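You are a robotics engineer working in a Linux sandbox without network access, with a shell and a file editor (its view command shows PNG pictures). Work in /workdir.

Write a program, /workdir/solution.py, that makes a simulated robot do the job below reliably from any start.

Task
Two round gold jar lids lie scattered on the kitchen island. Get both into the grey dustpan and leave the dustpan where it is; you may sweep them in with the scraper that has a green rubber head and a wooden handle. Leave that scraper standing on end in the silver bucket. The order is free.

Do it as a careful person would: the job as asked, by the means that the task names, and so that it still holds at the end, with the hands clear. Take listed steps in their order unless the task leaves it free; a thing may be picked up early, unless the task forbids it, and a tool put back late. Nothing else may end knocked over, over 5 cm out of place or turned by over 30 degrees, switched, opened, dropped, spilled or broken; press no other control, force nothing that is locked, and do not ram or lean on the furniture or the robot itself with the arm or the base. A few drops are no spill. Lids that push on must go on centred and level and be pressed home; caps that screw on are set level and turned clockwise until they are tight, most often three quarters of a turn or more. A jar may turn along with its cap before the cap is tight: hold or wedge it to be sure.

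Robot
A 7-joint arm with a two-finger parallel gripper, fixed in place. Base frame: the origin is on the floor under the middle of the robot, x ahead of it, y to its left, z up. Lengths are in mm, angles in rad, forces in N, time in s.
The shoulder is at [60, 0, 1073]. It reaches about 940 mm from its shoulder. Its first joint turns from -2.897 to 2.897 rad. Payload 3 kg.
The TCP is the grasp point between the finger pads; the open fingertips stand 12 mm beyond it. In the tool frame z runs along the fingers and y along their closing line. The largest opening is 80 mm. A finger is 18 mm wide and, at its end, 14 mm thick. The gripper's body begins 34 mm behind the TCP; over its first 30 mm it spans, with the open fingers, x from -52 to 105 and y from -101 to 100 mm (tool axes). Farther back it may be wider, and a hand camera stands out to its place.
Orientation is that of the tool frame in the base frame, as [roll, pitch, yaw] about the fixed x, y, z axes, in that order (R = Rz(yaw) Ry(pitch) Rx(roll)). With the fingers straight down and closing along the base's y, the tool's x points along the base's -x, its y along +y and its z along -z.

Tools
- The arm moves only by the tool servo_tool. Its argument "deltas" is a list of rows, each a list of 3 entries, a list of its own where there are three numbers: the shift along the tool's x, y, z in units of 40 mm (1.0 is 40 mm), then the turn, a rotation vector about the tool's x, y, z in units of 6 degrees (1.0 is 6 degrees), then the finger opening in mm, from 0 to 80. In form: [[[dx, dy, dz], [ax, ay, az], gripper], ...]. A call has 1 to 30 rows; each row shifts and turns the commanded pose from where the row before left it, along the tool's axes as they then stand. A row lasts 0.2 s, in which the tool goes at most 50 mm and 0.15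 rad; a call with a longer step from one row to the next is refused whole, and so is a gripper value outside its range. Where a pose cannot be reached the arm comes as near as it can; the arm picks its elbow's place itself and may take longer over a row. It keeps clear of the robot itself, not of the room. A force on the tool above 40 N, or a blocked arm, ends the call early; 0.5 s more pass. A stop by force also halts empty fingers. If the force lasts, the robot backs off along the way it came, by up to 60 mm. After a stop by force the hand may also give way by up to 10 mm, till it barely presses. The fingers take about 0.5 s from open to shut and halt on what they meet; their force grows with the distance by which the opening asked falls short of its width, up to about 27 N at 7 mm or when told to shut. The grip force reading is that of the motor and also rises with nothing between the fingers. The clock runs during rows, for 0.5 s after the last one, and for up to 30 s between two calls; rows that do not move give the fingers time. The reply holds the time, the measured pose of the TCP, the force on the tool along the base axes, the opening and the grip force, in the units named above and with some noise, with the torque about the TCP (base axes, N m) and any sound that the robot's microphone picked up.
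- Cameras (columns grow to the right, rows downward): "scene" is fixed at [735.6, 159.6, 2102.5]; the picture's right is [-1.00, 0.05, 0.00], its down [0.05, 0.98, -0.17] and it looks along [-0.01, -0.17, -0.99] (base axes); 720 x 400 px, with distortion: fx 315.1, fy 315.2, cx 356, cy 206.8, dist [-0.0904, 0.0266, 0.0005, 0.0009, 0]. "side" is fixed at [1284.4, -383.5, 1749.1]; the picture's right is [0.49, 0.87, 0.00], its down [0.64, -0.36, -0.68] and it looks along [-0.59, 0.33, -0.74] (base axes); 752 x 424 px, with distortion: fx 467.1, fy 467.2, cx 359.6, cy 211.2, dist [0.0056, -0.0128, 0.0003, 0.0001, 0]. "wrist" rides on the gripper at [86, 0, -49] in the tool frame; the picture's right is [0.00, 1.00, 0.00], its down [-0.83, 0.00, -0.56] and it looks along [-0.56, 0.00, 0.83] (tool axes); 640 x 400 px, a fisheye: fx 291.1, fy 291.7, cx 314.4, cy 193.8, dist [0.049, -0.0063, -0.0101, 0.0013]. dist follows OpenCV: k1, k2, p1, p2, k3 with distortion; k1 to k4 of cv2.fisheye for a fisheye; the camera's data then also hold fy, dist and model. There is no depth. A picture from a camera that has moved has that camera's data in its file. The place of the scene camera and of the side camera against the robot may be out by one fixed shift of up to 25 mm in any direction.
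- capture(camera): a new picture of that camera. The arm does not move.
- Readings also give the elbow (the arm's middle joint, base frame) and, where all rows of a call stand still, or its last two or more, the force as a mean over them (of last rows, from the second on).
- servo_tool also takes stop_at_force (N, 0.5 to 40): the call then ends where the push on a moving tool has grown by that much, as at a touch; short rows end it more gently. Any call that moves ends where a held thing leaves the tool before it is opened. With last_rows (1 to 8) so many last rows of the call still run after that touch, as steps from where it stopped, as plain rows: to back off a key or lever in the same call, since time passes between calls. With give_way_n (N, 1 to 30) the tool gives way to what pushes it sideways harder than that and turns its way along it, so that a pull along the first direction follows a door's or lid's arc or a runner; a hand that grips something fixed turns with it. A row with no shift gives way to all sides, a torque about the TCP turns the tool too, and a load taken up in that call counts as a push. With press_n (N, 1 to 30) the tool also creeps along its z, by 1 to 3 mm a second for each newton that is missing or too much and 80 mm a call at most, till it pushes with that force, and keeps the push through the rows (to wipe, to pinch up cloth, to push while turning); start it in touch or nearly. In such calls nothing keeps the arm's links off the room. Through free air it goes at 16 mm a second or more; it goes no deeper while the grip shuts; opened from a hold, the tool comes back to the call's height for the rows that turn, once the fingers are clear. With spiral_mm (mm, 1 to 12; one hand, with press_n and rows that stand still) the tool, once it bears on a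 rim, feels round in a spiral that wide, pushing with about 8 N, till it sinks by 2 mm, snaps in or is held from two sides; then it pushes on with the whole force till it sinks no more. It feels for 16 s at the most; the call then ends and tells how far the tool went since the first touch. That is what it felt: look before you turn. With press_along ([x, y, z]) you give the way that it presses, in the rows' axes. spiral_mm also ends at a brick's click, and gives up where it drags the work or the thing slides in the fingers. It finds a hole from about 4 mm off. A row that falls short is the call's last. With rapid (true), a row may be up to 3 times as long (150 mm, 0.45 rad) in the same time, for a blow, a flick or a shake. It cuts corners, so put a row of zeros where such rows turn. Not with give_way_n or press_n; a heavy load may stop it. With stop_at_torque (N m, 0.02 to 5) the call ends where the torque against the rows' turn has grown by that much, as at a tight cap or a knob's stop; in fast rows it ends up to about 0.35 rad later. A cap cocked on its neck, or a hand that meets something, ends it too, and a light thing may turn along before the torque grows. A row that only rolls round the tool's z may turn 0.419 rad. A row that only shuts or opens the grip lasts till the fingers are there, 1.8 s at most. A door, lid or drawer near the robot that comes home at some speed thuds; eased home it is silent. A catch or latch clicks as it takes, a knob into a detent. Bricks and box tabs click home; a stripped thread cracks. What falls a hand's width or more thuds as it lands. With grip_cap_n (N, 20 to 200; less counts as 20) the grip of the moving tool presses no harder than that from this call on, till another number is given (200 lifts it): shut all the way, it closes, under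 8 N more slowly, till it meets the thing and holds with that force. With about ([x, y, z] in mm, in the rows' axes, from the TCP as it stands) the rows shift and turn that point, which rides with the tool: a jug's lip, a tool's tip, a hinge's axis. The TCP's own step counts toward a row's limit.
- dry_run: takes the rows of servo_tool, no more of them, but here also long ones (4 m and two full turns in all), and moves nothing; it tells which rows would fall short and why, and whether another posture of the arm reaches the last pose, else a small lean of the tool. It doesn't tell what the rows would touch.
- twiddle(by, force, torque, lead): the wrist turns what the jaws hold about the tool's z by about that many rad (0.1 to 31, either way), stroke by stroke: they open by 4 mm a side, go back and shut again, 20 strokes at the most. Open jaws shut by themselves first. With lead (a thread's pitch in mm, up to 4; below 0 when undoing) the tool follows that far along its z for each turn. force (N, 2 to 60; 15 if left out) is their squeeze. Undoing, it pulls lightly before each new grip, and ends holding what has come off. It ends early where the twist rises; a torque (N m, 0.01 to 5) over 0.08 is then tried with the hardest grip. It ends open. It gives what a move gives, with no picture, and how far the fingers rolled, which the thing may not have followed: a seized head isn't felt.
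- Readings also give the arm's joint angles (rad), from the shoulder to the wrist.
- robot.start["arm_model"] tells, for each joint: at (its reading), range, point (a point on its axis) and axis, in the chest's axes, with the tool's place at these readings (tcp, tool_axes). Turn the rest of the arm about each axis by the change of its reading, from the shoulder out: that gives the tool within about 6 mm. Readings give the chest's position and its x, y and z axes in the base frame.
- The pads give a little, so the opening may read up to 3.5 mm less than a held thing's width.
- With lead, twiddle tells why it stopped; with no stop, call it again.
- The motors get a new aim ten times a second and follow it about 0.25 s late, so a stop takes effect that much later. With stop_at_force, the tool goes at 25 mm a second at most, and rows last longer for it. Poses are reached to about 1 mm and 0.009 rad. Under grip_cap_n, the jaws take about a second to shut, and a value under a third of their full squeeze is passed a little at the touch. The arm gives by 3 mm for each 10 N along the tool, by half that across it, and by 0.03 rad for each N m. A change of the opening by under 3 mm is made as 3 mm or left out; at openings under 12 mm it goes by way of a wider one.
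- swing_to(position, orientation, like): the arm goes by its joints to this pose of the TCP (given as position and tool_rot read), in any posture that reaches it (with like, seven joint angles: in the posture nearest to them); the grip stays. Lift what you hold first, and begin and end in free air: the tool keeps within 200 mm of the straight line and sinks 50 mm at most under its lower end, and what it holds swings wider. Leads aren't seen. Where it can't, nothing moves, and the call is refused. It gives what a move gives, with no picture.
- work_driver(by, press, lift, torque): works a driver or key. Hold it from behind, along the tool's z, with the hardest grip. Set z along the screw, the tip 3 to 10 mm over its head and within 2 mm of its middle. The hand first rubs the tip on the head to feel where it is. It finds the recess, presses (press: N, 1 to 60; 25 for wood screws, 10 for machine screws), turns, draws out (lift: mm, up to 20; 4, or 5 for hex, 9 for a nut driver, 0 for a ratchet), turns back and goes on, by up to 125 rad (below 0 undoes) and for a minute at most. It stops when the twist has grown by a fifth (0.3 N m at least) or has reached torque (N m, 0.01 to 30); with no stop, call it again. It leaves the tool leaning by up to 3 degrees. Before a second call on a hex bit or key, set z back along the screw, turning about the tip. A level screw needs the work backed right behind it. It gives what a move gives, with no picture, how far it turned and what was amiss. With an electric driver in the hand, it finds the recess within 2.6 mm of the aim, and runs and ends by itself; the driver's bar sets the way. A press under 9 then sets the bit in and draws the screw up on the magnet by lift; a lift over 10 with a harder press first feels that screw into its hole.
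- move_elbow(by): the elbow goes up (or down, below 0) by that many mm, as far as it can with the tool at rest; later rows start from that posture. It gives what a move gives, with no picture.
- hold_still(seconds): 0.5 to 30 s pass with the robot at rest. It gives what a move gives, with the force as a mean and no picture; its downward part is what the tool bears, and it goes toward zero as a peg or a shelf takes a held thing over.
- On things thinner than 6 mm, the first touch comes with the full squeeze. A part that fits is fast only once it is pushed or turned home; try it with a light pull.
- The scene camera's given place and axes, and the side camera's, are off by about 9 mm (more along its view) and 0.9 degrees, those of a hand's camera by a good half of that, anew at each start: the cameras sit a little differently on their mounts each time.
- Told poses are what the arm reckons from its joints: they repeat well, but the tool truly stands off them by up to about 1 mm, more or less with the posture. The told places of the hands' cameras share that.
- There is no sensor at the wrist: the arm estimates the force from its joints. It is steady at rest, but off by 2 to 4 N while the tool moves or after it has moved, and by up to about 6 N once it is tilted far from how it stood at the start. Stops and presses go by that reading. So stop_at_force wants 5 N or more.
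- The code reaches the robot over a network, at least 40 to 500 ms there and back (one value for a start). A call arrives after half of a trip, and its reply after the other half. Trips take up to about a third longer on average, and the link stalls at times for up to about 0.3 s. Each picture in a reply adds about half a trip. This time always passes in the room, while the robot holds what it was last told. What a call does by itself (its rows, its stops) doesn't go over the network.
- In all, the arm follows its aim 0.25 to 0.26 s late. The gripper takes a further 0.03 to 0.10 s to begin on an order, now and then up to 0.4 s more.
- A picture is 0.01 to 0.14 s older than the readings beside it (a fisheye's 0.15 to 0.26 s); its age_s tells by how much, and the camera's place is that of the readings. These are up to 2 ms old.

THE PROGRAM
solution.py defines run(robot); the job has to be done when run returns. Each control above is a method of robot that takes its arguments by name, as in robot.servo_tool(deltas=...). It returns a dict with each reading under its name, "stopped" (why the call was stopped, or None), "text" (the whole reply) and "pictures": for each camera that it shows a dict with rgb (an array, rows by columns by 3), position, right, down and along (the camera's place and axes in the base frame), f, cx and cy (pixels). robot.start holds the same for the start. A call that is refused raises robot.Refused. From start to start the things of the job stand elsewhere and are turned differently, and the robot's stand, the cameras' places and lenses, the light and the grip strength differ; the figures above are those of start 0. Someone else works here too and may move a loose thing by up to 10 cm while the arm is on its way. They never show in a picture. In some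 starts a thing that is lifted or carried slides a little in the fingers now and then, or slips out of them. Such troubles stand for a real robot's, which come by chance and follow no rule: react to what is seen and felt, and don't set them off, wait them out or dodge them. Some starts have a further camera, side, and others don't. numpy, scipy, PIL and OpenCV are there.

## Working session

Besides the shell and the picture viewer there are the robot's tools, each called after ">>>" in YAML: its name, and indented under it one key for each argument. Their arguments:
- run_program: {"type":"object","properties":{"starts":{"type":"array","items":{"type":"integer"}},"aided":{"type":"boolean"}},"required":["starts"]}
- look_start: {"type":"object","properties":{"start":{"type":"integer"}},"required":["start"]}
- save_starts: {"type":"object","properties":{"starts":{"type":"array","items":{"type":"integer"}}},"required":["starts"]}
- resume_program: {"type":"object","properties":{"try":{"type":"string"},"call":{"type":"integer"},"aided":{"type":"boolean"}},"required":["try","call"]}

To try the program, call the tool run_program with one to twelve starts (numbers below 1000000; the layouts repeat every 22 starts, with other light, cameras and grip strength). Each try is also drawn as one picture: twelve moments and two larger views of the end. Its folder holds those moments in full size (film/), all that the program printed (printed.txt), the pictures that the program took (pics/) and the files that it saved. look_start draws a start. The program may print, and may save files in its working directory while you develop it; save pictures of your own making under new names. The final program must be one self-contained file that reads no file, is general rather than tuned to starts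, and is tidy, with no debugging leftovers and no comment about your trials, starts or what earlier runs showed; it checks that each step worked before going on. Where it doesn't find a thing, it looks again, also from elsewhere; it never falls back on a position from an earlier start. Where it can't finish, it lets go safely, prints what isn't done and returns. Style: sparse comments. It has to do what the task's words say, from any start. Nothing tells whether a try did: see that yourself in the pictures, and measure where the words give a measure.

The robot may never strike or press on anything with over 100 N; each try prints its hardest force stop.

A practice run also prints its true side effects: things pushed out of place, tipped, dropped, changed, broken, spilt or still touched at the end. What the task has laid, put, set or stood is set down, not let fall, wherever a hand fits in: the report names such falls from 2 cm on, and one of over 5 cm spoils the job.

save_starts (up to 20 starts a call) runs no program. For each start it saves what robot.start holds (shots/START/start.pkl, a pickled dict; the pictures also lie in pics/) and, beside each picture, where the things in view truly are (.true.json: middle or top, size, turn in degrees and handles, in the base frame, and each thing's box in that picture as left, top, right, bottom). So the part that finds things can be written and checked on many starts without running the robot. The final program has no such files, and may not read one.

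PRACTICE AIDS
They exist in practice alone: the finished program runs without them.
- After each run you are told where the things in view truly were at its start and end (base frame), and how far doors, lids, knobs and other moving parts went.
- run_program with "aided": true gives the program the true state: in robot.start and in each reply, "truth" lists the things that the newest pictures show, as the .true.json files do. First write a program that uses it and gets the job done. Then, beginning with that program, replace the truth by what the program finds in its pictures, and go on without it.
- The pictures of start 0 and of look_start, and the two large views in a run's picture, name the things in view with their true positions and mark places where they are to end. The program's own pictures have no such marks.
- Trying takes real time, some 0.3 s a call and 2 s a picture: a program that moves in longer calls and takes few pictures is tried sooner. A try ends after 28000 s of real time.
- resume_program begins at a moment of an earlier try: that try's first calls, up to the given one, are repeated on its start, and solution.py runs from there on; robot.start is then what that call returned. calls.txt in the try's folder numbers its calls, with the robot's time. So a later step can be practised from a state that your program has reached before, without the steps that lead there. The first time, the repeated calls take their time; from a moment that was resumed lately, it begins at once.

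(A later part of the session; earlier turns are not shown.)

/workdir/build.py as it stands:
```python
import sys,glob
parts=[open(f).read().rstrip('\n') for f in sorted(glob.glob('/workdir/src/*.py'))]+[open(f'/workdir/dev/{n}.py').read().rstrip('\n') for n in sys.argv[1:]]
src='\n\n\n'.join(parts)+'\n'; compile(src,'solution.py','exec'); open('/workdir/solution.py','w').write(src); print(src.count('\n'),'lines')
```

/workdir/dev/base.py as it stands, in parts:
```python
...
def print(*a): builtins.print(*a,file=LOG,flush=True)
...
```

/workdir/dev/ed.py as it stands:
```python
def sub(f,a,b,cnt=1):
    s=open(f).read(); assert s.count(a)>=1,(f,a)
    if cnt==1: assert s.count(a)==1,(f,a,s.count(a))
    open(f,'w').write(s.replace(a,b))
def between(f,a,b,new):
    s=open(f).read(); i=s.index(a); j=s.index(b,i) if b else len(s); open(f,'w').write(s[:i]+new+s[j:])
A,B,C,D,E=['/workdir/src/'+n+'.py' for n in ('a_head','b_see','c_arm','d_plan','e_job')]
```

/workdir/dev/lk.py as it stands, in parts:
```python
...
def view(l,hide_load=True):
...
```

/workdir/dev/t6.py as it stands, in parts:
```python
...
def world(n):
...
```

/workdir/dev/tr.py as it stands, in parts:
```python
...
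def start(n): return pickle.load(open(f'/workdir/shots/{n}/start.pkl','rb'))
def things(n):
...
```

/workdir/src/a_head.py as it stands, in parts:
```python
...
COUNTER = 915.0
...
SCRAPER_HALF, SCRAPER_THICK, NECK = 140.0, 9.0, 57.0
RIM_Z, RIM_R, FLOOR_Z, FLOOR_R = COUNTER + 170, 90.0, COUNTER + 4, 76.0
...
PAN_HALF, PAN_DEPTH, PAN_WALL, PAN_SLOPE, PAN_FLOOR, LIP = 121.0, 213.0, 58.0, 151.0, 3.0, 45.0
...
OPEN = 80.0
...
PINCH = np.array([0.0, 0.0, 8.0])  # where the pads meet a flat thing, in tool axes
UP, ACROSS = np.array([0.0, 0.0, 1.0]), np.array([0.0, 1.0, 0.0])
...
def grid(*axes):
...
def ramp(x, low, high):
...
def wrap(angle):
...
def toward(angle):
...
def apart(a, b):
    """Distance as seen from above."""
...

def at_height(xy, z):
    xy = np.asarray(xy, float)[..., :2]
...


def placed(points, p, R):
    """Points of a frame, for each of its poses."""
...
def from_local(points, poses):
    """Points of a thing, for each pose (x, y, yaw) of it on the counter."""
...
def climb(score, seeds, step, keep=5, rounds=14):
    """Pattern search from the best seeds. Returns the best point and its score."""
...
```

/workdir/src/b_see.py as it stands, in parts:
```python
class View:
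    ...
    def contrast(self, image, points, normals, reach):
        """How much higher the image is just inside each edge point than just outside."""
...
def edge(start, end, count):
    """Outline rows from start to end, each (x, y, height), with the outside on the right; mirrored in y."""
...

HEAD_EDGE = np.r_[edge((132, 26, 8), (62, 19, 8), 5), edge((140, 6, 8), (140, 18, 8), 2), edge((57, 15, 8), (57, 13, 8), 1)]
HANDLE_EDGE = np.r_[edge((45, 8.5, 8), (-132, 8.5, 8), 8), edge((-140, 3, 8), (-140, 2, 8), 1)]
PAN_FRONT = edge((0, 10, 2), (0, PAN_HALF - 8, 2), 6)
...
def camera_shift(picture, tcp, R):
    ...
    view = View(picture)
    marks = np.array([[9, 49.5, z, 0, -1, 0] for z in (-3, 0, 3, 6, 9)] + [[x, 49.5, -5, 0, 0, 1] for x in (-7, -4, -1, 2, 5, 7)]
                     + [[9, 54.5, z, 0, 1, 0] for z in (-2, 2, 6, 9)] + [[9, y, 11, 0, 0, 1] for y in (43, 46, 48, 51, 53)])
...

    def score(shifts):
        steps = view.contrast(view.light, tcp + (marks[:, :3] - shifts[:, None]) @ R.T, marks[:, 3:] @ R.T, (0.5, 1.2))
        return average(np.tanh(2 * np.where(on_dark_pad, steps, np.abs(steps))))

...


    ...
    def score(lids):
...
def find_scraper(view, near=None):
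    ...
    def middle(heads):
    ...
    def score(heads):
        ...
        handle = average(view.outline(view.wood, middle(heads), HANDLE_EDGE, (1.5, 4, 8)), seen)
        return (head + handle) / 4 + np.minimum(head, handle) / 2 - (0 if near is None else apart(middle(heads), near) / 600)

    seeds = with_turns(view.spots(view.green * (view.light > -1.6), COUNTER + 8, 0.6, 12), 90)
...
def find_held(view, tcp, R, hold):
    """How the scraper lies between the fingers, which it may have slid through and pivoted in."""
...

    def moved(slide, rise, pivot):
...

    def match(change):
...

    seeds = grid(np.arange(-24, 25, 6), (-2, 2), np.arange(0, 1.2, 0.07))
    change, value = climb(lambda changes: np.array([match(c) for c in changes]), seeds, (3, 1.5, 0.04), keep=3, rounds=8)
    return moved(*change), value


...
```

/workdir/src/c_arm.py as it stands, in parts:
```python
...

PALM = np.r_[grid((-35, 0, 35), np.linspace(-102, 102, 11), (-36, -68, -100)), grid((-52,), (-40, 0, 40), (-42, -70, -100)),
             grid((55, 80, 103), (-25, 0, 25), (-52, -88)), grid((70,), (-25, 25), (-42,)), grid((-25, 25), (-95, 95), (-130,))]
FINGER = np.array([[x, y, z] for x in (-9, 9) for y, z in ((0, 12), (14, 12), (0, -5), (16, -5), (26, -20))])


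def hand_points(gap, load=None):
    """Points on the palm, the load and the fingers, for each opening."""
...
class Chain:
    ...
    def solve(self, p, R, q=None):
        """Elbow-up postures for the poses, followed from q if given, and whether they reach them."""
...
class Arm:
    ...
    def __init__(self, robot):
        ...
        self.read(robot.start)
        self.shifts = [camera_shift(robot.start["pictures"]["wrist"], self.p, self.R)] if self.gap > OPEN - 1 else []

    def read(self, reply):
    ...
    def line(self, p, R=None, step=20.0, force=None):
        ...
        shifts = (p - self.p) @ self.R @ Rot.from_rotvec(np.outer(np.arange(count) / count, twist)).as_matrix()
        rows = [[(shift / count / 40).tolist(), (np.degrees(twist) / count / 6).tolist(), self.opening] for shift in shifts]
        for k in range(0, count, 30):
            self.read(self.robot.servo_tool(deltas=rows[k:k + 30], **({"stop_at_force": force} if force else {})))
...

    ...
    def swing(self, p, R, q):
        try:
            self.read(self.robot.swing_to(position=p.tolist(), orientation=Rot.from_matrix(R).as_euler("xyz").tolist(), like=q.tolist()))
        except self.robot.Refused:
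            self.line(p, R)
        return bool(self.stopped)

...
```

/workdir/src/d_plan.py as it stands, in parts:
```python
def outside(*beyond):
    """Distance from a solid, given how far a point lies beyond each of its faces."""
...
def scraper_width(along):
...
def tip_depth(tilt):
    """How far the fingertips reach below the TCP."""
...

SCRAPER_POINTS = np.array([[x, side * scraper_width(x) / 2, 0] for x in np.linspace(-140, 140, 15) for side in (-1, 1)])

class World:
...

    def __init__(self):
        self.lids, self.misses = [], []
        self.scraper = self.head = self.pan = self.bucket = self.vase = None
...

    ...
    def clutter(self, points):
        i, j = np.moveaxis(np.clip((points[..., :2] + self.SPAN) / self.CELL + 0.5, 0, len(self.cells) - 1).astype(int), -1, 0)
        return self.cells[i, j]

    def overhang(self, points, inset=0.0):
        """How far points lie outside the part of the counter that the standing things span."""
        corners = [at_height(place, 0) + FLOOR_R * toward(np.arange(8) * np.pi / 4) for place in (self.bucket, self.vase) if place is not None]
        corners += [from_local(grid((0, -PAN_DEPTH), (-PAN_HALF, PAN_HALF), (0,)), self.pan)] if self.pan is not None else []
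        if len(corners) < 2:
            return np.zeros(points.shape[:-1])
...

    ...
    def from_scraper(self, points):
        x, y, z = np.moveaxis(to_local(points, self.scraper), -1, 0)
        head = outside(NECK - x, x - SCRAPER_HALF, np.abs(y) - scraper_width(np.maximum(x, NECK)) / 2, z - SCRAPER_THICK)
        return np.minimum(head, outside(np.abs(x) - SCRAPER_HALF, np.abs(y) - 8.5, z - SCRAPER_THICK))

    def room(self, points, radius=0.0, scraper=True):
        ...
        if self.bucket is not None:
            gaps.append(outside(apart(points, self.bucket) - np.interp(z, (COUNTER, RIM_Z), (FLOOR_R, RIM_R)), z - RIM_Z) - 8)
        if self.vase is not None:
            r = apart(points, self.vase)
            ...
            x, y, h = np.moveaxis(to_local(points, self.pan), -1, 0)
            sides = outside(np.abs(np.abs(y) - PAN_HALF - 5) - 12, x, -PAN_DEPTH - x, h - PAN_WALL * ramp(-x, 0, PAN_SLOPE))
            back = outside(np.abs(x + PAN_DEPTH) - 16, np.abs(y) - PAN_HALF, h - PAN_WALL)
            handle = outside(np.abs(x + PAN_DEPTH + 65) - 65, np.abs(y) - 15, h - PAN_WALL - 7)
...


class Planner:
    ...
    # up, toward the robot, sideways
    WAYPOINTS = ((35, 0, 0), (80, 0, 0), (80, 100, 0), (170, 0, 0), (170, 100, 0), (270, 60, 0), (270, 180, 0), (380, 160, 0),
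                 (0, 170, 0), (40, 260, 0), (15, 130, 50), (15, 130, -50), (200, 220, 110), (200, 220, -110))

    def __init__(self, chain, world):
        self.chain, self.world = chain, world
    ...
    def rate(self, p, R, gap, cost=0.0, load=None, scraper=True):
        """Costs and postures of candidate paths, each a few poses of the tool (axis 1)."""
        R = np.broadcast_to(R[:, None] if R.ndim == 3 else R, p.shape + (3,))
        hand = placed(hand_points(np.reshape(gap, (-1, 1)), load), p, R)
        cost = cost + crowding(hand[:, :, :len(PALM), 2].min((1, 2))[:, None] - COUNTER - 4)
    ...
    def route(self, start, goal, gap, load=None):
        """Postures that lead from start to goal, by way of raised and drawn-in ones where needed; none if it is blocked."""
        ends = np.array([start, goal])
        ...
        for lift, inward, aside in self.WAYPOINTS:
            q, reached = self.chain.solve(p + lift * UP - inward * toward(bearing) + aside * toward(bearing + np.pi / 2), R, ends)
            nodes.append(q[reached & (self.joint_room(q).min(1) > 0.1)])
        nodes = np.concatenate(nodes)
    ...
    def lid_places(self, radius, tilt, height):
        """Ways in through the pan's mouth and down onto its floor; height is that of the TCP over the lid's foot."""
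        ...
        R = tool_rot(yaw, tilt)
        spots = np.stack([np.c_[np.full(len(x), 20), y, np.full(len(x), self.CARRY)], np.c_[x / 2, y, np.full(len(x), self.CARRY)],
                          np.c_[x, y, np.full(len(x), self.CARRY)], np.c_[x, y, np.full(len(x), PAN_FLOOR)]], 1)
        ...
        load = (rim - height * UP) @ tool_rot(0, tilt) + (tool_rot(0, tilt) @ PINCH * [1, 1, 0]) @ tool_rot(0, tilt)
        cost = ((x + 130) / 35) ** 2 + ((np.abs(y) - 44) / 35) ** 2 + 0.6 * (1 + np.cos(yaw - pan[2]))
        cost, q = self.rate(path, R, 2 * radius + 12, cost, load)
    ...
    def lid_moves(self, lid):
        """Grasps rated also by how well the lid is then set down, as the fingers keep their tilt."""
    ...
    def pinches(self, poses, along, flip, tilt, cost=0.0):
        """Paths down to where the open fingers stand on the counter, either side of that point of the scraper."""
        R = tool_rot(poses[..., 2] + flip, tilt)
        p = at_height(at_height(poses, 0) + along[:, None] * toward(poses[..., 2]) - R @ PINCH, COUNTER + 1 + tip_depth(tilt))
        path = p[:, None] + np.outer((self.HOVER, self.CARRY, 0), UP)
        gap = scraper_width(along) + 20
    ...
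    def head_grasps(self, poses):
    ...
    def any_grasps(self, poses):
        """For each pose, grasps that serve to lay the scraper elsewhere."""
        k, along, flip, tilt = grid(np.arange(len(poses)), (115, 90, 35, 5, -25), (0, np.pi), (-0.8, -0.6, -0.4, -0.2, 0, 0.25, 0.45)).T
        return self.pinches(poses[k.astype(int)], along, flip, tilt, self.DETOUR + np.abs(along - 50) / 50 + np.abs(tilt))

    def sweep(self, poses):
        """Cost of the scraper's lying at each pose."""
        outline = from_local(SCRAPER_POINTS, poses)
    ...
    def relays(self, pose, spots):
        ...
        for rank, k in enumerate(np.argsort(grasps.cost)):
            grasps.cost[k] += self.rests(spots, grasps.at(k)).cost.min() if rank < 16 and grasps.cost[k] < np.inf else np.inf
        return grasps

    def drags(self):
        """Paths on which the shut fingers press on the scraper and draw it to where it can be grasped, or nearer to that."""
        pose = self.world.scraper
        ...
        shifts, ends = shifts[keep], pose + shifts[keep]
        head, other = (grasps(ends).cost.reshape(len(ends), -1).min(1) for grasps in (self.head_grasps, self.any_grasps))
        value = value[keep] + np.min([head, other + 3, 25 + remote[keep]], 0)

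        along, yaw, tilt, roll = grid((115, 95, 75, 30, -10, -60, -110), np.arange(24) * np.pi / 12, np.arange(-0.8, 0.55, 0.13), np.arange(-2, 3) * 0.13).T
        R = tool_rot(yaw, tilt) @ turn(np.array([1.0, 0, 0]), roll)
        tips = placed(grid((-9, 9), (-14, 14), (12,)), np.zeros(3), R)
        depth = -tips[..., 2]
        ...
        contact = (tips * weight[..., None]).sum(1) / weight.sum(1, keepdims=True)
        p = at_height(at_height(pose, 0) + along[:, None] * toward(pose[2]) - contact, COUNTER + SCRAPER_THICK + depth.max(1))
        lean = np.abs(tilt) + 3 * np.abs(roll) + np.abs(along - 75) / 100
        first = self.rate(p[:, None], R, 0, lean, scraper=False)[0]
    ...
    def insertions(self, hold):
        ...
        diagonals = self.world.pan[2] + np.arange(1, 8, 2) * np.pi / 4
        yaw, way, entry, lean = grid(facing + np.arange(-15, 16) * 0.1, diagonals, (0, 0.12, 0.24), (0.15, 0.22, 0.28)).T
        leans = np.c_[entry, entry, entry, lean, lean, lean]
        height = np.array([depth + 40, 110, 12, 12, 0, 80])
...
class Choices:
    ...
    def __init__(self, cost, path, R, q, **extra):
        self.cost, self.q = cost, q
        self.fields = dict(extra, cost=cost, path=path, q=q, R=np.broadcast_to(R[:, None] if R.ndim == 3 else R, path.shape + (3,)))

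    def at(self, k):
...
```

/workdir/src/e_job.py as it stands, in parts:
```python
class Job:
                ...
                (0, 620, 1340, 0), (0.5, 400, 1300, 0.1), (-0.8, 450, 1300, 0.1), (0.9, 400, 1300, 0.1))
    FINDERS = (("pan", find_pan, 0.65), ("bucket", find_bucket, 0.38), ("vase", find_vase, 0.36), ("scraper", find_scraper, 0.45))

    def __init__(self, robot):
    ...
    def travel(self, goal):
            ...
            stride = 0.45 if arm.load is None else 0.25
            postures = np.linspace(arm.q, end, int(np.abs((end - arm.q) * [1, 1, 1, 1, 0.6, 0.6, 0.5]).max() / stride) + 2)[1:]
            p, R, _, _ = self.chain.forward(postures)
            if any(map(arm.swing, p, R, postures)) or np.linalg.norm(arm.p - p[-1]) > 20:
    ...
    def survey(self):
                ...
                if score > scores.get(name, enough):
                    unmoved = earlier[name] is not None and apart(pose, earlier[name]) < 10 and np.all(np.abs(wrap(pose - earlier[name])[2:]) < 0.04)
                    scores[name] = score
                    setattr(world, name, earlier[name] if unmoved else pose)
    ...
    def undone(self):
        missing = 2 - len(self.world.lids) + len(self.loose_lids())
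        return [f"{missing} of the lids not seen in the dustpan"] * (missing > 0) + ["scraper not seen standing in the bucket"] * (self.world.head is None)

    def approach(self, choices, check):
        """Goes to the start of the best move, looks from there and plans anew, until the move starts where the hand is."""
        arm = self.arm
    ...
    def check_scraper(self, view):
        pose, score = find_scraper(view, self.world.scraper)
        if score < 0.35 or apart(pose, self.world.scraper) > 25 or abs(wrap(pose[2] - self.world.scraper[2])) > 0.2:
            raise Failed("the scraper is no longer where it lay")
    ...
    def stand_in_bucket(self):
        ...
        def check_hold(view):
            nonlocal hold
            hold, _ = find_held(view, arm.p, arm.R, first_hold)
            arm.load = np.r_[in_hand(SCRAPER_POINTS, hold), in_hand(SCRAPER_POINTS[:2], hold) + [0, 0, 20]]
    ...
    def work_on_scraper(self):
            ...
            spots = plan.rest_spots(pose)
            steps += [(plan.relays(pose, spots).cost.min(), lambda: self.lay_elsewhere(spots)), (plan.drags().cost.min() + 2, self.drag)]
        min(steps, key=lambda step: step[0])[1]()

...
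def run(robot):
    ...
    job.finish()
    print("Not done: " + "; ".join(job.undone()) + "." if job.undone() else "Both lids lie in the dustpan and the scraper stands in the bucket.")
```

```bash
cd /workdir/dev; cp -r ../src src_bak3; cat > /tmp/e5.py <<'EOF'
import sys; sys.path.insert(0,'/workdir/dev')
from ed import *
# ---- seeing
sub(B,"HEAD_EDGE = np.r_[edge((132, 26, 8), (62, 19, 8), 5), edge((140, 6, 8), (140, 18, 8), 2), edge((57, 15, 8), (57, 13, 8), 1)]",
"""HEAD_EDGE = np.r_[edge((132, 26, 8), (62, 19, 8), 5), edge((140, 6, 8), (140, 18, 8), 2),
                  edge((57, 15, 8), (57, 13, 8), 1)]""")
between(B,"    marks = np.array([[9, 49.5","\n    def score(shifts)",'''    # a point on an edge of the finger, and the edge's normal
    pad = [[9, 49.5, z, 0, -1, 0] for z in (-3, 0, 3, 6, 9)] + [[x, 49.5, -5, 0, 0, 1] for x in (-7, -4, -1, 2, 5, 7)]
    shell = [[9, 54.5, z, 0, 1, 0] for z in (-2, 2, 6, 9)] + [[9, y, 11, 0, 0, 1] for y in (43, 46, 48, 51, 53)]
    marks = np.array(pad + shell)
    on_dark_pad = np.tile(np.arange(len(marks)) < len(pad), 2)
    marks = np.r_[marks, marks * [1, -1, 1, 1, -1, 1]]
''')
sub(B,"""        steps = view.contrast(view.light, tcp + (marks[:, :3] - shifts[:, None]) @ R.T, marks[:, 3:] @ R.T, (0.5, 1.2))
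""","""        points = placed(marks[:, :3] - shifts[:, None], tcp, R)
        steps = view.contrast(view.light, points, marks[:, 3:] @ R.T, (0.5, 1.2))
""")
sub(B,"""        return (head + handle) / 4 + np.minimum(head, handle) / 2 - (0 if near is None else apart(middle(heads), near) / 600)
""","""        strayed = 0 if near is None else apart(middle(heads), near)
        return (head + handle) / 4 + np.minimum(head, handle) / 2 - strayed / 600
""")
sub(B,"""    change, value = climb(lambda changes: np.array([match(c) for c in changes]), seeds, (3, 1.5, 0.04), keep=3, rounds=8)
    return moved(*change), value
""","""    change, _ = climb(lambda changes: np.array([match(c) for c in changes]), seeds, (3, 1.5, 0.04), keep=3, rounds=8)
    return moved(*change)
""")
sub(E,"hold, _ = find_held(","hold = find_held(")
# ---- arm
between(C,"PALM = np.r_[","FINGER = ",'''PALM = np.r_[grid((-35, 0, 35), np.linspace(-102, 102, 11), (-36, -68, -100)),
             grid((-52,), (-40, 0, 40), (-42, -70, -100)),
             grid((55, 80, 103), (-25, 0, 25), (-52, -88)),
             grid((70,), (-25, 25), (-42,)),
             grid((-25, 25), (-95, 95), (-130,))]
''')
sub(C,""" if self.gap > OPEN - 1 else []""","")
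sub(C,"""        rows = [[(shift / count / 40).tolist(), (np.degrees(twist) / count / 6).tolist(), self.opening] for shift in shifts]
""","""        row_turn = (np.degrees(twist) / count / 6).tolist()
        rows = [[row_shift, row_turn, self.opening] for row_shift in (shifts / count / 40).tolist()]
""")
sub(C,"""        try:
            self.read(self.robot.swing_to(position=p.tolist(), orientation=Rot.from_matrix(R).as_euler("xyz").tolist(), like=q.tolist()))
""","""        \"\"\"A short move by the joints. Returns whether it was stopped.\"\"\"
        angles = Rot.from_matrix(R).as_euler("xyz")
        try:
            self.read(self.robot.swing_to(position=p.tolist(), orientation=angles.tolist(), like=q.tolist()))
""")
# ---- planning
sub(D,"""        i, j = np.moveaxis(np.clip((points[..., :2] + self.SPAN) / self.CELL + 0.5, 0, len(self.cells) - 1).astype(int), -1, 0)
        return self.cells[i, j]
""","""        index = np.clip((points[..., :2] + self.SPAN) / self.CELL + 0.5, 0, len(self.cells) - 1).astype(int)
        return self.cells[index[..., 0], index[..., 1]]
""")
between(D,"        corners = [at_height(place, 0)","        if len(corners) < 2",'''        foot = FLOOR_R * toward(np.arange(8) * np.pi / 4)
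        corners = [at_height(place, 0) + foot for place in (self.bucket, self.vase) if place is not None]
        if self.pan is not None:
            corners.append(from_local(grid((0, -PAN_DEPTH), (-PAN_HALF, PAN_HALF), (0,)), self.pan))
''')
sub(D,"""        head = outside(NECK - x, x - SCRAPER_HALF, np.abs(y) - scraper_width(np.maximum(x, NECK)) / 2, z - SCRAPER_THICK)
        return np.minimum(head, outside(np.abs(x) - SCRAPER_HALF, np.abs(y) - 8.5, z - SCRAPER_THICK))
""","""        aside, above = np.abs(y), z - SCRAPER_THICK
        head = outside(NECK - x, x - SCRAPER_HALF, aside - scraper_width(np.maximum(x, NECK)) / 2, above)
        return np.minimum(head, outside(np.abs(x) - SCRAPER_HALF, aside - 8.5, above))
""")
sub(D,"""            gaps.append(outside(apart(points, self.bucket) - np.interp(z, (COUNTER, RIM_Z), (FLOOR_R, RIM_R)), z - RIM_Z) - 8)
""","""            wall = np.interp(z, (COUNTER, RIM_Z), (FLOOR_R, RIM_R))
            gaps.append(outside(apart(points, self.bucket) - wall, z - RIM_Z) - 8)
""")
sub(D,"""            sides = outside(np.abs(np.abs(y) - PAN_HALF - 5) - 12, x, -PAN_DEPTH - x, h - PAN_WALL * ramp(-x, 0, PAN_SLOPE))
""","""            wall = PAN_WALL * ramp(-x, 0, PAN_SLOPE)
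            sides = outside(np.abs(np.abs(y) - PAN_HALF - 5) - 12, x, -PAN_DEPTH - x, h - wall)
""")
between(D,"    WAYPOINTS = (","\n    def __init__",'''    WAYPOINTS = ((35, 0, 0), (80, 0, 0), (80, 100, 0), (170, 0, 0), (170, 100, 0), (270, 60, 0), (270, 180, 0),
                 (380, 160, 0), (0, 170, 0), (40, 260, 0), (15, 130, 50), (15, 130, -50),
                 (200, 220, 110), (200, 220, -110))
''')
sub(D,"Postures that lead from start to goal, by way of raised and drawn-in ones where needed; none if it is blocked.","Postures from start to goal, by way of raised and drawn-in ones where needed; none if it is blocked.")
sub(D,"""            q, reached = self.chain.solve(p + lift * UP - inward * toward(bearing) + aside * toward(bearing + np.pi / 2), R, ends)
""","""            via = p + lift * UP - inward * toward(bearing) + aside * toward(bearing + np.pi / 2)
            q, reached = self.chain.solve(via, R, ends)
""")
between(D,"        spots = np.stack([np.c_[np.full","        cost = ((x + 130)",'''        depths = np.c_[np.full(len(x), 20), x / 2, x, x]
        spots = np.stack(np.broadcast_arrays(depths, y[:, None], [self.CARRY] * 3 + [PAN_FLOOR]), -1)
        path = from_local(spots, pan) + height * UP - at_height(R @ PINCH, 0)[:, None]
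        rim = radius * toward(np.arange(12) * np.pi / 6)
        load = (rim + at_height(R[0] @ PINCH, -height)) @ R[0]
''')
sub(D,"""        p = at_height(at_height(poses, 0) + along[:, None] * toward(poses[..., 2]) - R @ PINCH, COUNTER + 1 + tip_depth(tilt))
""","""        spot = at_height(poses, 0) + along[:, None] * toward(poses[..., 2])
        p = at_height(spot - R @ PINCH, COUNTER + 1 + tip_depth(tilt))
""")
between(D,"        k, along, flip, tilt = grid(","\n    def sweep",'''        tilts = (-0.8, -0.6, -0.4, -0.2, 0, 0.25, 0.45)
        k, along, flip, tilt = grid(np.arange(len(poses)), (115, 90, 35, 5, -25), (0, np.pi), tilts).T
        cost = self.DETOUR + np.abs(along - 50) / 50 + np.abs(tilt)
        return self.pinches(poses[k.astype(int)], along, flip, tilt, cost)
''')
sub(D,"""            grasps.cost[k] += self.rests(spots, grasps.at(k)).cost.min() if rank < 16 and grasps.cost[k] < np.inf else np.inf
""","""            promising = rank < 16 and grasps.cost[k] < np.inf
            grasps.cost[k] += self.rests(spots, grasps.at(k)).cost.min() if promising else np.inf
""")
sub(D,"Paths on which the shut fingers press on the scraper and draw it to where it can be grasped, or nearer to that.","Paths on which the shut fingers press on the scraper and draw it toward where it can be grasped.")
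sub(D,"""        head, other = (grasps(ends).cost.reshape(len(ends), -1).min(1) for grasps in (self.head_grasps, self.any_grasps))
""","""        head = self.head_grasps(ends).cost.reshape(len(ends), -1).min(1)
        other = self.any_grasps(ends).cost.reshape(len(ends), -1).min(1)
""")
sub(D,"""        along, yaw, tilt, roll = grid((115, 95, 75, 30, -10, -60, -110), np.arange(24) * np.pi / 12, np.arange(-0.8, 0.55, 0.13), np.arange(-2, 3) * 0.13).T
""","""        along, yaw, tilt, roll = grid((115, 95, 75, 30, -10, -60, -110), np.arange(24) * np.pi / 12,
                                      np.arange(-0.8, 0.55, 0.13), np.arange(-2, 3) * 0.13).T
""")
sub(D,"""        p = at_height(at_height(pose, 0) + along[:, None] * toward(pose[2]) - contact, COUNTER + SCRAPER_THICK + depth.max(1))
""","""        spot = at_height(pose, 0) + along[:, None] * toward(pose[2])
        p = at_height(spot - contact, COUNTER + SCRAPER_THICK + depth.max(1))
""")
sub(D,"""        yaw, way, entry, lean = grid(facing + np.arange(-15, 16) * 0.1, diagonals, (0, 0.12, 0.24), (0.15, 0.22, 0.28)).T
""","""        yaws = facing + np.arange(-15, 16) * 0.1
        yaw, way, entry, lean = grid(yaws, diagonals, (0, 0.12, 0.24), (0.15, 0.22, 0.28)).T
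""")
sub(D,"""        self.cost, self.q = cost, q
        self.fields = dict(extra, cost=cost, path=path, q=q, R=np.broadcast_to(R[:, None] if R.ndim == 3 else R, path.shape + (3,)))
""","""        self.cost, self.q = cost, q
        self.fields = dict(extra, cost=cost, path=path, q=q, R=per_pose(R, path))
""")
sub(D,"""        R = np.broadcast_to(R[:, None] if R.ndim == 3 else R, p.shape + (3,))
""","""        R = per_pose(R, p)
""")
sub(D,"""SCRAPER_POINTS = """,'''def per_pose(R, paths):
    """Tool orientations, given for each path or for each of its poses, as one for each pose."""
    return np.broadcast_to(R[:, None] if R.ndim == 3 else R, paths.shape + (3,))


SCRAPER_POINTS = ''')
# ---- job
sub(E,"""("vase", find_vase, 0.36), ("scraper", find_scraper, 0.45))""","""("vase", find_vase, 0.36),
               ("scraper", find_scraper, 0.45))""")
sub(E,"""            postures = np.linspace(arm.q, end, int(np.abs((end - arm.q) * [1, 1, 1, 1, 0.6, 0.6, 0.5]).max() / stride) + 2)[1:]
""","""            hops = int(np.abs((end - arm.q) * [1, 1, 1, 1, 0.6, 0.6, 0.5]).max() / stride) + 1
            postures = np.linspace(arm.q, end, hops + 1)[1:]
""")
sub(E,"""                    unmoved = earlier[name] is not None and apart(pose, earlier[name]) < 10 and np.all(np.abs(wrap(pose - earlier[name])[2:]) < 0.04)
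""","""                    unmoved = earlier[name] is not None and alike(pose, earlier[name], 10, 0.04)
""")
sub(E,"""        if score < 0.35 or apart(pose, self.world.scraper) > 25 or abs(wrap(pose[2] - self.world.scraper[2])) > 0.2:""",
"""        if score < 0.35 or not alike(pose, self.world.scraper, 25, 0.2):""")
sub(A,"def at_height(",'''def alike(a, b, distance, angle):
    """Whether two places (x, y) or poses (x, y, yaw) agree that well."""
    return apart(a, b) < distance and np.all(np.abs(wrap(a[2:] - b[2:])) < angle)


def at_height(''')
sub(E,"""        return [f"{missing} of the lids not seen in the dustpan"] * (missing > 0) + ["scraper not seen standing in the bucket"] * (self.world.head is None)
""","""        undone = [f"{missing} of the lids not seen in the dustpan"] if missing else []
        if self.world.head is None:
            undone.append("scraper not seen standing in the bucket")
        return undone
""")
sub(E,"Goes to the start of the best move, looks from there and plans anew, until the move starts where the hand is.","Goes to the start of the best move, looks and plans anew, until the move starts where the hand is.")
sub(E,"""            steps += [(plan.relays(pose, spots).cost.min(), lambda: self.lay_elsewhere(spots)), (plan.drags().cost.min() + 2, self.drag)]
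""","""            steps.append((plan.relays(pose, spots).cost.min(), lambda: self.lay_elsewhere(spots)))
            steps.append((plan.drags().cost.min() + 2, self.drag))
""")
sub(E,"""    print("Not done: " + "; ".join(job.undone()) + "." if job.undone() else "Both lids lie in the dustpan and the scraper stands in the bucket.")""",
"""    if job.undone():
        print(f"Not done: {'; '.join(job.undone())}.")
    else:
        print("Both lids lie in the dustpan and the scraper stands in the bucket.")""")
EOF
python /tmp/e5.py; cd ..; awk 'length>120{print FILENAME":"FNR": "$0}' src/*.py; python build.py
cd dev; cat > t16.py <<'EOF'
# old against new source: same plans?
import glob,sys,pickle
import numpy as np
from tr import things,start
def load(d):
    g={}
    for f in sorted(glob.glob(d+'/*.py')): exec(compile(open(f).read(),f,'exec'),g)
    return g
O,N=load('/workdir/dev/src_bak3'),load('/workdir/src')
for n in (0,4,6):
    out=[]
    for g in (O,N):
        T=things(n); w=g['World'](); w.lids=[np.r_[T['lids'][0],30.5],np.r_[T['lids'][1],27]]; w.scraper=T['scraper']; w.pan=T['pan']; w.bucket=T['bucket']; w.vase=T['vase']
        w.cells=np.random.default_rng(0).random(w.cells.shape)*.1
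        S=start(n); P=g['Planner'](g['Chain'](S),w); sp=P.rest_spots(w.scraper)
        cs=[P.lid_moves(w.lids[0]),P.lid_places(27,-0.4,19),P.relays(w.scraper,sp),P.drags(),P.insertions(np.array([-97,30,.2]))]
        r=[c.cost for c in cs]+[c.fields['path'] for c in cs]
        a=g['Arm'].__new__(g['Arm']); a.load=None; a.read(S); r.append(g['camera_shift'](S['pictures']['wrist'],a.p,a.R)); r.append(P.route(a.q,next(cs[0].ranked()).q[0],80))
        out.append(r)
    print(n,[bool(np.allclose(a,b)) for a,b in zip(*out)])
EOF
python t16.py
```

```text
1131 lines
0 [True, True, True, True, True, True, True, True, True, True, True, True]
4 [True, True, True, True, True, True, True, True, True, True, True, True]
6 [False, False, True, True, True, True, True, True, True, True, True, True]
```

```bash
cd /workdir; python build.py; grep -n "open(\|_log\|truth" solution.py
```

```text
1131 lines
```

>>> run_program:
  starts: [44,45,46,47,48,49,50,51,52,53,54,55]

```text
start 44: the program ran to its end; ended at 302 s after 152 calls; force stops 0; side effects: none; picture: runs/019_start44/film.png
truly, at the start (base frame, mm): salsa jar lid middle [740.0, 30.0, 922.0], turned 180.0 degrees; dustpan middle [850.0, 318.0, 947.0], turned -90.0 degrees; pesto jar lid middle [830.0, -20.0, 922.0], turned 180.0 degrees; bowl scraper middle [940.0, -101.0, 919.0], turned 180.0 degrees; ice bucket top [780.0, -210.0, 919.0], turned 180.0 degrees
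truly, at the end (base frame, mm): salsa jar lid middle [797.0, 264.0, 926.0], turned -163.0 degrees; dustpan middle [850.0, 318.0, 947.0], turned -90.0 degrees; pesto jar lid middle [884.0, 242.0, 927.0], turned -81.0 degrees; bowl scraper middle [732.0, -160.0, 1054.0], turned 139.0 degrees; ice bucket top [779.0, -210.0, 919.0], turned 179.0 degrees; ice bucket middle [779.0, -210.0, 1000.0], turned 179.0 degrees
truly, parts that move: bag clip jaw turns from 0 (shut) to 20 (open) degrees: -0 at the start, -0 to -0 on the way, -0 at the end
Trying again: it slipped out of the fingers.
Trying again: it slipped out of the fingers.
Both lids lie in the dustpan and the scraper stands in the bucket.

start 45: the program ran to its end; ended at 236 s after 104 calls; force stops 0; side effects: none; picture: runs/019_start45/film.png
truly, at the start (base frame, mm): salsa jar lid middle [670.0, 140.0, 922.0], turned -90.0 degrees; dustpan middle [382.0, 250.0, 947.0], turned 0.0 degrees; pesto jar lid middle [720.0, 230.0, 922.0], turned -90.0 degrees; bowl scraper middle [815.0, 333.0, 919.0], turned -177.0 degrees; ice bucket top [910.0, 180.0, 919.0], turned -90.0 degrees
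truly, at the end (base frame, mm): salsa jar lid middle [452.0, 268.0, 926.0], turned -97.0 degrees; dustpan middle [382.0, 250.0, 947.0], turned 0.0 degrees; pesto jar lid middle [412.0, 199.0, 926.0], turned 98.0 degrees; bowl scraper middle [857.0, 128.0, 1054.0], turned -128.0 degrees; ice bucket top [908.0, 175.0, 919.0], turned -93.0 degrees
truly, parts that move: bag clip jaw turns from 0 (shut) to 20 (open) degrees: -0 at the start, -0 to -0 on the way, -0 at the end
Both lids lie in the dustpan and the scraper stands in the bucket.

start 46: the program ran to its end; ended at 382 s after 156 calls; force stops 0; side effects: none; picture: runs/019_start46/film.png
truly, at the start (base frame, mm): salsa jar lid middle [670.0, 140.0, 922.0], turned -90.0 degrees; dustpan middle [382.0, 250.0, 947.0], turned 0.0 degrees; pesto jar lid middle [720.0, 230.0, 922.0], turned -90.0 degrees; bowl scraper middle [851.0, 348.0, 919.0], turned 176.0 degrees; ice bucket top [910.0, 180.0, 919.0], turned -90.0 degrees; near bar stool middle [500.0, -31.0, 541.0], turned 180.0 degrees
truly, at the end (base frame, mm): salsa jar lid middle [457.0, 224.0, 927.0], turned -80.0 degrees; dustpan middle [382.0, 250.0, 947.0], turned 0.0 degrees; pesto jar lid middle [456.0, 312.0, 927.0], turned 16.0 degrees; bowl scraper middle [870.0, 145.0, 1041.0], turned -125.0 degrees
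truly, parts that move: bag clip jaw turns from 0 (shut) to 20 (open) degrees: -0 at the start, -0 to -0 on the way, -0 at the end
Trying again: it slipped out of the fingers.
Trying again: it slipped out of the fingers.
Both lids lie in the dustpan and the scraper stands in the bucket.

start 47: the program ran to its end; ended at 253 s after 115 calls; force stops 0; side effects: none; picture: runs/019_start47/film.png
truly, at the start (base frame, mm): salsa jar lid middle [670.0, 140.0, 922.0], turned -90.0 degrees; dustpan middle [382.0, 250.0, 947.0], turned 0.0 degrees; pesto jar lid middle [720.0, 230.0, 922.0], turned -90.0 degrees; bowl scraper middle [801.0, 340.0, 919.0], turned -90.0 degrees; ice bucket top [910.0, 180.0, 919.0], turned -90.0 degrees; pen middle [620.0, 420.0, 919.0], turned -15.0 degrees; napkin pack middle [390.0, 600.0, 997.0], turned -78.0 degrees
truly, at the end (base frame, mm): salsa jar lid middle [454.0, 292.0, 927.0], turned -128.0 degrees; dustpan middle [382.0, 250.0, 947.0], turned 0.0 degrees; pesto jar lid middle [433.0, 201.0, 926.0], turned 97.0 degrees; bowl scraper middle [858.0, 131.0, 1052.0], turned -128.0 degrees; ice bucket top [908.0, 176.0, 919.0], turned -93.0 degrees; ice bucket middle [908.0, 176.0, 1000.0], turned -93.0 degrees
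truly, parts that move: bag clip jaw turns from 0 (shut) to 20 (open) degrees: -0 at the start, -0 to -0 on the way, -0 at the end
Both lids lie in the dustpan and the scraper stands in the bucket.

start 48: the program ran to its end; ended at 302 s after 141 calls; force stops 0; side effects: none; picture: runs/019_start48/film.png
truly, at the start (base frame, mm): salsa jar lid middle [670.0, 140.0, 922.0], turned -90.0 degrees; dustpan middle [382.0, 250.0, 947.0], turned 0.0 degrees; pesto jar lid middle [720.0, 230.0, 922.0], turned -90.0 degrees; bowl scraper middle [809.0, 335.0, 919.0], turned -5.0 degrees; ice bucket top [910.0, 180.0, 919.0], turned -90.0 degrees
truly, at the end (base frame, mm): salsa jar lid middle [451.0, 220.0, 926.0], turned -59.0 degrees; dustpan middle [382.0, 250.0, 947.0], turned 0.0 degrees; pesto jar lid middle [461.0, 325.0, 927.0], turned 18.0 degrees; bowl scraper middle [850.0, 130.0, 1054.0], turned -113.0 degrees; ice bucket top [905.0, 173.0, 919.0], turned -94.0 degrees
truly, parts that move: bag clip jaw turns from 0 (shut) to 20 (open) degrees: -0 at the start, -0 to -0 on the way, -0 at the end
Trying again: it slipped out of the fingers.
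Trying again: it slipped out of the fingers.
Both lids lie in the dustpan and the scraper stands in the bucket.

start 49: the program ran to its end; ended at 235 s after 102 calls; force stops 0; side effects: none; picture: runs/019_start49/film.png
truly, at the start (base frame, mm): salsa jar lid middle [670.0, 190.0, 922.0], turned -90.0 degrees; dustpan middle [382.0, 300.0, 947.0], turned 0.0 degrees; pesto jar lid middle [720.0, 280.0, 922.0], turned -90.0 degrees; bowl scraper middle [783.0, 390.0, 919.0], turned 175.0 degrees; ice bucket top [910.0, 230.0, 919.0], turned -90.0 degrees; napkin pack middle [390.0, 650.0, 997.0], turned -78.0 degrees; napkin holder middle [390.0, 650.0, 981.0], turned -78.0 degrees
truly, at the end (base frame, mm): salsa jar lid middle [462.0, 277.0, 927.0], turned -59.0 degrees; dustpan middle [382.0, 300.0, 947.0], turned 0.0 degrees; pesto jar lid middle [461.0, 365.0, 927.0], turned 14.0 degrees; bowl scraper middle [864.0, 198.0, 1040.0], turned -103.0 degrees; ice bucket top [910.0, 230.0, 919.0], turned -90.0 degrees
truly, parts that move: bag clip jaw turns from 0 (shut) to 20 (open) degrees: -0 at the start, -0 to -0 on the way, -0 at the end
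Both lids lie in the dustpan and the scraper stands in the bucket.

start 50: the program ran to its end; ended at 350 s after 151 calls; force stops 0; side effects: none; picture: runs/019_start50/film.png
truly, at the start (base frame, mm): salsa jar lid middle [375.0, 573.0, 922.0], turned -45.0 degrees; dustpan middle [93.0, 447.0, 947.0], turned 45.0 degrees; pesto jar lid middle [346.0, 672.0, 922.0], turned -45.0 degrees; bowl scraper middle [395.0, 898.0, 919.0], turned -148.0 degrees; ice bucket top [516.0, 771.0, 919.0], turned -45.0 degrees; napkin pack middle [-149.0, 700.0, 997.0], turned -33.0 degrees; napkin holder middle [-149.0, 700.0, 981.0], turned -33.0 degrees; bouquet middle [68.0, 906.0, 1227.0], turned -45.0 degrees; pen middle [141.0, 735.0, 919.0], turned 30.0 degrees
truly, at the end (base frame, mm): salsa jar lid middle [131.0, 506.0, 926.0], turned -81.0 degrees; dustpan middle [93.0, 447.0, 947.0], turned 45.0 degrees; pesto jar lid middle [151.0, 430.0, 926.0], turned 128.0 degrees; bowl scraper middle [513.0, 699.0, 1052.0], turned -81.0 degrees; ice bucket top [517.0, 766.0, 919.0], turned -48.0 degrees
truly, parts that move: bag clip jaw turns from 0 (shut) to 20 (open) degrees: -0 at the start, -0 to -0 on the way, -0 at the end
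Trying again: it slipped out of the fingers.
Both lids lie in the dustpan and the scraper stands in the bucket.

start 51: the program ran to its end; ended at 284 s after 130 calls; force stops 0; side effects: none; picture: runs/019_start51/film.png
truly, at the start (base frame, mm): salsa jar lid middle [670.0, 90.0, 922.0], turned -90.0 degrees; dustpan middle [302.0, 321.0, 947.0], turned 0.0 degrees; pesto jar lid middle [720.0, 180.0, 922.0], turned -90.0 degrees; bowl scraper middle [914.0, 326.0, 919.0], turned -177.0 degrees; ice bucket top [910.0, 130.0, 919.0], turned -90.0 degrees
truly, at the end (base frame, mm): salsa jar lid middle [372.0, 353.0, 926.0], turned -119.0 degrees; dustpan middle [302.0, 321.0, 947.0], turned 0.0 degrees; pesto jar lid middle [372.0, 264.0, 926.0], turned 99.0 degrees; bowl scraper middle [870.0, 95.0, 1041.0], turned -127.0 degrees
truly, parts that move: bag clip jaw turns from 0 (shut) to 20 (open) degrees: -0 at the start, -0 to -0 on the way, -0 at the end
Both lids lie in the dustpan and the scraper stands in the bucket.

start 52: the program did not end by itself; ended at 25 s after 12 calls; force stops 0; side effects: salsa jar/cap is still touched; picture: runs/019_start52/film.png
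truly, at the start (base frame, mm): salsa jar lid middle [740.0, 30.0, 922.0], turned 180.0 degrees; dustpan middle [850.0, 318.0, 947.0], turned -90.0 degrees; pesto jar lid middle [830.0, -20.0, 922.0], turned 180.0 degrees; bowl scraper middle [920.0, -10.0, 919.0], turned -91.0 degrees
truly, at the end (base frame, mm): salsa jar lid middle [739.0, 29.0, 957.0], turned -180.0 degrees; dustpan middle [850.0, 318.0, 947.0], turned -90.0 degrees; pesto jar lid middle [830.0, -20.0, 922.0], turned 180.0 degrees; bowl scraper middle [920.0, -10.0, 919.0], turned -91.0 degrees; ice bucket middle [780.0, -210.0, 1000.0], turned 180.0 degrees; pen middle [1020.0, 80.0, 919.0], turned -105.0 degrees; near bar stool middle [569.0, 200.0, 541.0], turned 90.0 degrees; bag clip middle [816.0, -356.0, 921.0], turned -139.0 degrees; coaster middle [1080.0, -180.0, 919.0], turned 180.0 degrees; bag clip jaw middle [819.0, -365.0, 920.0], turned to -0.0 degrees (shut 0.0, open 20.0)
truly, parts that move: bag clip jaw turns from 0 (shut) to 20 (open) degrees: -0 at the start, -0 to -0 on the way, -0 at the end

start 53: the program ran to its end; ended at 213 s after 96 calls; force stops 0; side effects: none; picture: runs/019_start53/film.png
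truly, at the start (base frame, mm): salsa jar lid middle [670.0, 190.0, 922.0], turned -90.0 degrees; dustpan middle [382.0, 300.0, 947.0], turned 0.0 degrees; pesto jar lid middle [720.0, 280.0, 922.0], turned -90.0 degrees; bowl scraper middle [711.0, 392.0, 919.0], turned -180.0 degrees; ice bucket top [910.0, 230.0, 919.0], turned -90.0 degrees; napkin pack middle [390.0, 650.0, 997.0], turned -78.0 degrees; napkin holder middle [390.0, 650.0, 981.0], turned -78.0 degrees
truly, at the end (base frame, mm): salsa jar lid middle [455.0, 275.0, 927.0], turned -67.0 degrees; dustpan middle [382.0, 300.0, 947.0], turned 0.0 degrees; pesto jar lid middle [456.0, 365.0, 927.0], turned 30.0 degrees; bowl scraper middle [859.0, 179.0, 1054.0], turned -128.0 degrees; bouquet middle [689.0, 642.0, 1227.0], turned -90.0 degrees; pen middle [620.0, 470.0, 919.0], turned -15.0 degrees
truly, parts that move: bag clip jaw turns from 0 (shut) to 20 (open) degrees: -0 at the start, -0 to -0 on the way, -0 at the end
Both lids lie in the dustpan and the scraper stands in the bucket.

start 54: the program ran to its end; ended at 230 s after 106 calls; force stops 0; side effects: none; picture: runs/019_start54/film.png
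truly, at the start (base frame, mm): salsa jar lid middle [670.0, 140.0, 922.0], turned -90.0 degrees; dustpan middle [382.0, 250.0, 947.0], turned 0.0 degrees; pesto jar lid middle [720.0, 230.0, 922.0], turned -90.0 degrees; bowl scraper middle [819.0, 327.0, 919.0], turned 178.0 degrees; ice bucket top [910.0, 180.0, 919.0], turned -90.0 degrees
truly, at the end (base frame, mm): salsa jar lid middle [453.0, 216.0, 926.0], turned -67.0 degrees; dustpan middle [382.0, 250.0, 947.0], turned 0.0 degrees; pesto jar lid middle [455.0, 305.0, 927.0], turned 33.0 degrees; bowl scraper middle [855.0, 134.0, 1052.0], turned -119.0 degrees; ice bucket top [907.0, 175.0, 919.0], turned -93.0 degrees; bouquet middle [689.0, 592.0, 1227.0], turned -90.0 degrees; ice bucket middle [907.0, 175.0, 1000.0], turned -93.0 degrees
truly, parts that move: bag clip jaw turns from 0 (shut) to 20 (open) degrees: -0 at the start, -0 to -0 on the way, -0 at the end
Both lids lie in the dustpan and the scraper stands in the bucket.

start 55: the program ran to its end; ended at 191 s after 98 calls; force stops 0; side effects: none; picture: runs/019_start55/film.png
truly, at the start (base frame, mm): salsa jar lid middle [670.0, 90.0, 922.0], turned -90.0 degrees; dustpan middle [382.0, 200.0, 947.0], turned 0.0 degrees; pesto jar lid middle [720.0, 180.0, 922.0], turned -90.0 degrees; bowl scraper middle [833.0, 277.0, 919.0], turned -173.0 degrees; ice bucket top [910.0, 130.0, 919.0], turned -90.0 degrees; napkin pack middle [390.0, 550.0, 997.0], turned -78.0 degrees; bouquet middle [689.0, 542.0, 1227.0], turned -90.0 degrees; napkin holder middle [390.0, 550.0, 981.0], turned -78.0 degrees; flower vase middle [670.0, 540.0, 1025.0], turned -90.0 degrees; pen middle [620.0, 370.0,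 919.0], turned -15.0 degrees
truly, at the end (base frame, mm): salsa jar lid middle [454.0, 219.0, 927.0], turned -112.0 degrees; dustpan middle [382.0, 200.0, 947.0], turned 0.0 degrees; pesto jar lid middle [418.0, 151.0, 926.0], turned 173.0 degrees; bowl scraper middle [859.0, 80.0, 1055.0], turned -130.0 degrees; ice bucket top [909.0, 129.0, 919.0], turned -91.0 degrees
truly, parts that move: bag clip jaw turns from 0 (shut) to 20 (open) degrees: -0 at the start, -0 to -0 on the way, -0 at the end
Both lids lie in the dustpan and the scraper stands in the bucket.
```

```bash
cd /workdir; ls -la runs/019_start52 runs/019_start52/pics; cat runs/019_start52/printed.txt; cat runs/019_start52/calls.txt; echo; head -16 runs/018_start8/calls.txt; free -m; nproc; ulimit -a | head -20
```

```text
runs/019_start52:
total 1080
drwxr-xr-x  4 agent agent    4096 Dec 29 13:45 .
drwxr-xr-x 78 agent agent    4096 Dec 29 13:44 ..
-rw-r--r--  1 agent agent     220 Jan  1  1970 calls.txt
drwxr-xr-x  2 agent agent    4096 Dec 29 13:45 film
-rw-r--r--  1 agent agent 1026975 Jan  1  1970 film.png
drwxr-xr-x  2 agent agent    4096 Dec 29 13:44 pics
-rw-r--r--  1 agent agent       0 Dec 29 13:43 printed.txt
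-rw-r--r--  1 agent agent   56060 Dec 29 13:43 solution.py

runs/019_start52/pics:
total 2300
drwxr-xr-x 2 agent agent   4096 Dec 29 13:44 .
drwxr-xr-x 4 agent agent   4096 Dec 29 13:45 ..
-rw-r--r-- 1 agent agent    273 Jan  1  1970 000_scene.json
-rw-r--r-- 1 agent agent 395047 Jan  1  1970 000_scene.png
-rw-r--r-- 1 agent agent    275 Jan  1  1970 000_side.json
-rw-r--r-- 1 agent agent 441279 Jan  1  1970 000_side.png
-rw-r--r-- 1 agent agent    268 Jan  1  1970 000_wrist.json
-rw-r--r-- 1 agent agent 366893 Jan  1  1970 000_wrist.png
-rw-r--r-- 1 agent agent    270 Jan  1  1970 002_wrist.json
-rw-r--r-- 1 agent agent 376569 Jan  1  1970 002_wrist.png
-rw-r--r-- 1 agent agent    272 Jan  1  1970 005_wrist.json
-rw-r--r-- 1 agent agent 384649 Jan  1  1970 005_wrist.png
-rw-r--r-- 1 agent agent    274 Jan  1  1970 010_wrist.json
-rw-r--r-- 1 agent agent 350195 Jan  1  1970 010_wrist.png
1 1.8 s swing_to
2 2.3 s capture
3 6.3 s swing_to
4 6.9 s capture
5 11.9 s swing_to
6 13.7 s swing_to
7 15.5 s swing_to
8 16.1 s capture
9 18.1 s servo_tool
10 21.4 s servo_tool
11 23.3 s servo_tool
12 24.8 s servo_tool

1 1.8 s swing_to
2 3.3 s swing_to
3 4.0 s capture
4 8.7 s swing_to
5 9.3 s capture
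6 15.6 s swing_to
7 17.5 s swing_to
8 18.2 s capture
9 20.3 s servo_tool
10 23.7 s servo_tool
11 25.2 s servo_tool
12 26.8 s servo_tool
13 29.9 s swing_to
14 31.1 s swing_to
15 31.8 s capture
16 33.1 s servo_tool
               total        used        free      shared  buff/cache   available
Mem:            3984         265        3803          13          80        3719
Swap:              0           0           0
2
real-time non-blocking time  (microseconds, -R) unlimited
core file size              (blocks, -c) 0
data seg size               (kbytes, -d) unlimited
scheduling priority                 (-e) 0
file size                   (blocks, -f) unlimited
pending signals                     (-i) 15873
max locked memory           (kbytes, -l) 8192
max memory size             (kbytes, -m) unlimited
open files                          (-n) 20000
pipe size                (512 bytes, -p) 8
POSIX message queues         (bytes, -q) 819200
real-time priority                  (-r) 0
stack size                  (kbytes, -s) 8192
cpu time                   (seconds, -t) unlimited
max user processes                  (-u) 15873
virtual memory              (kbytes, -v) unlimited
file locks                          (-x) unlimited
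```

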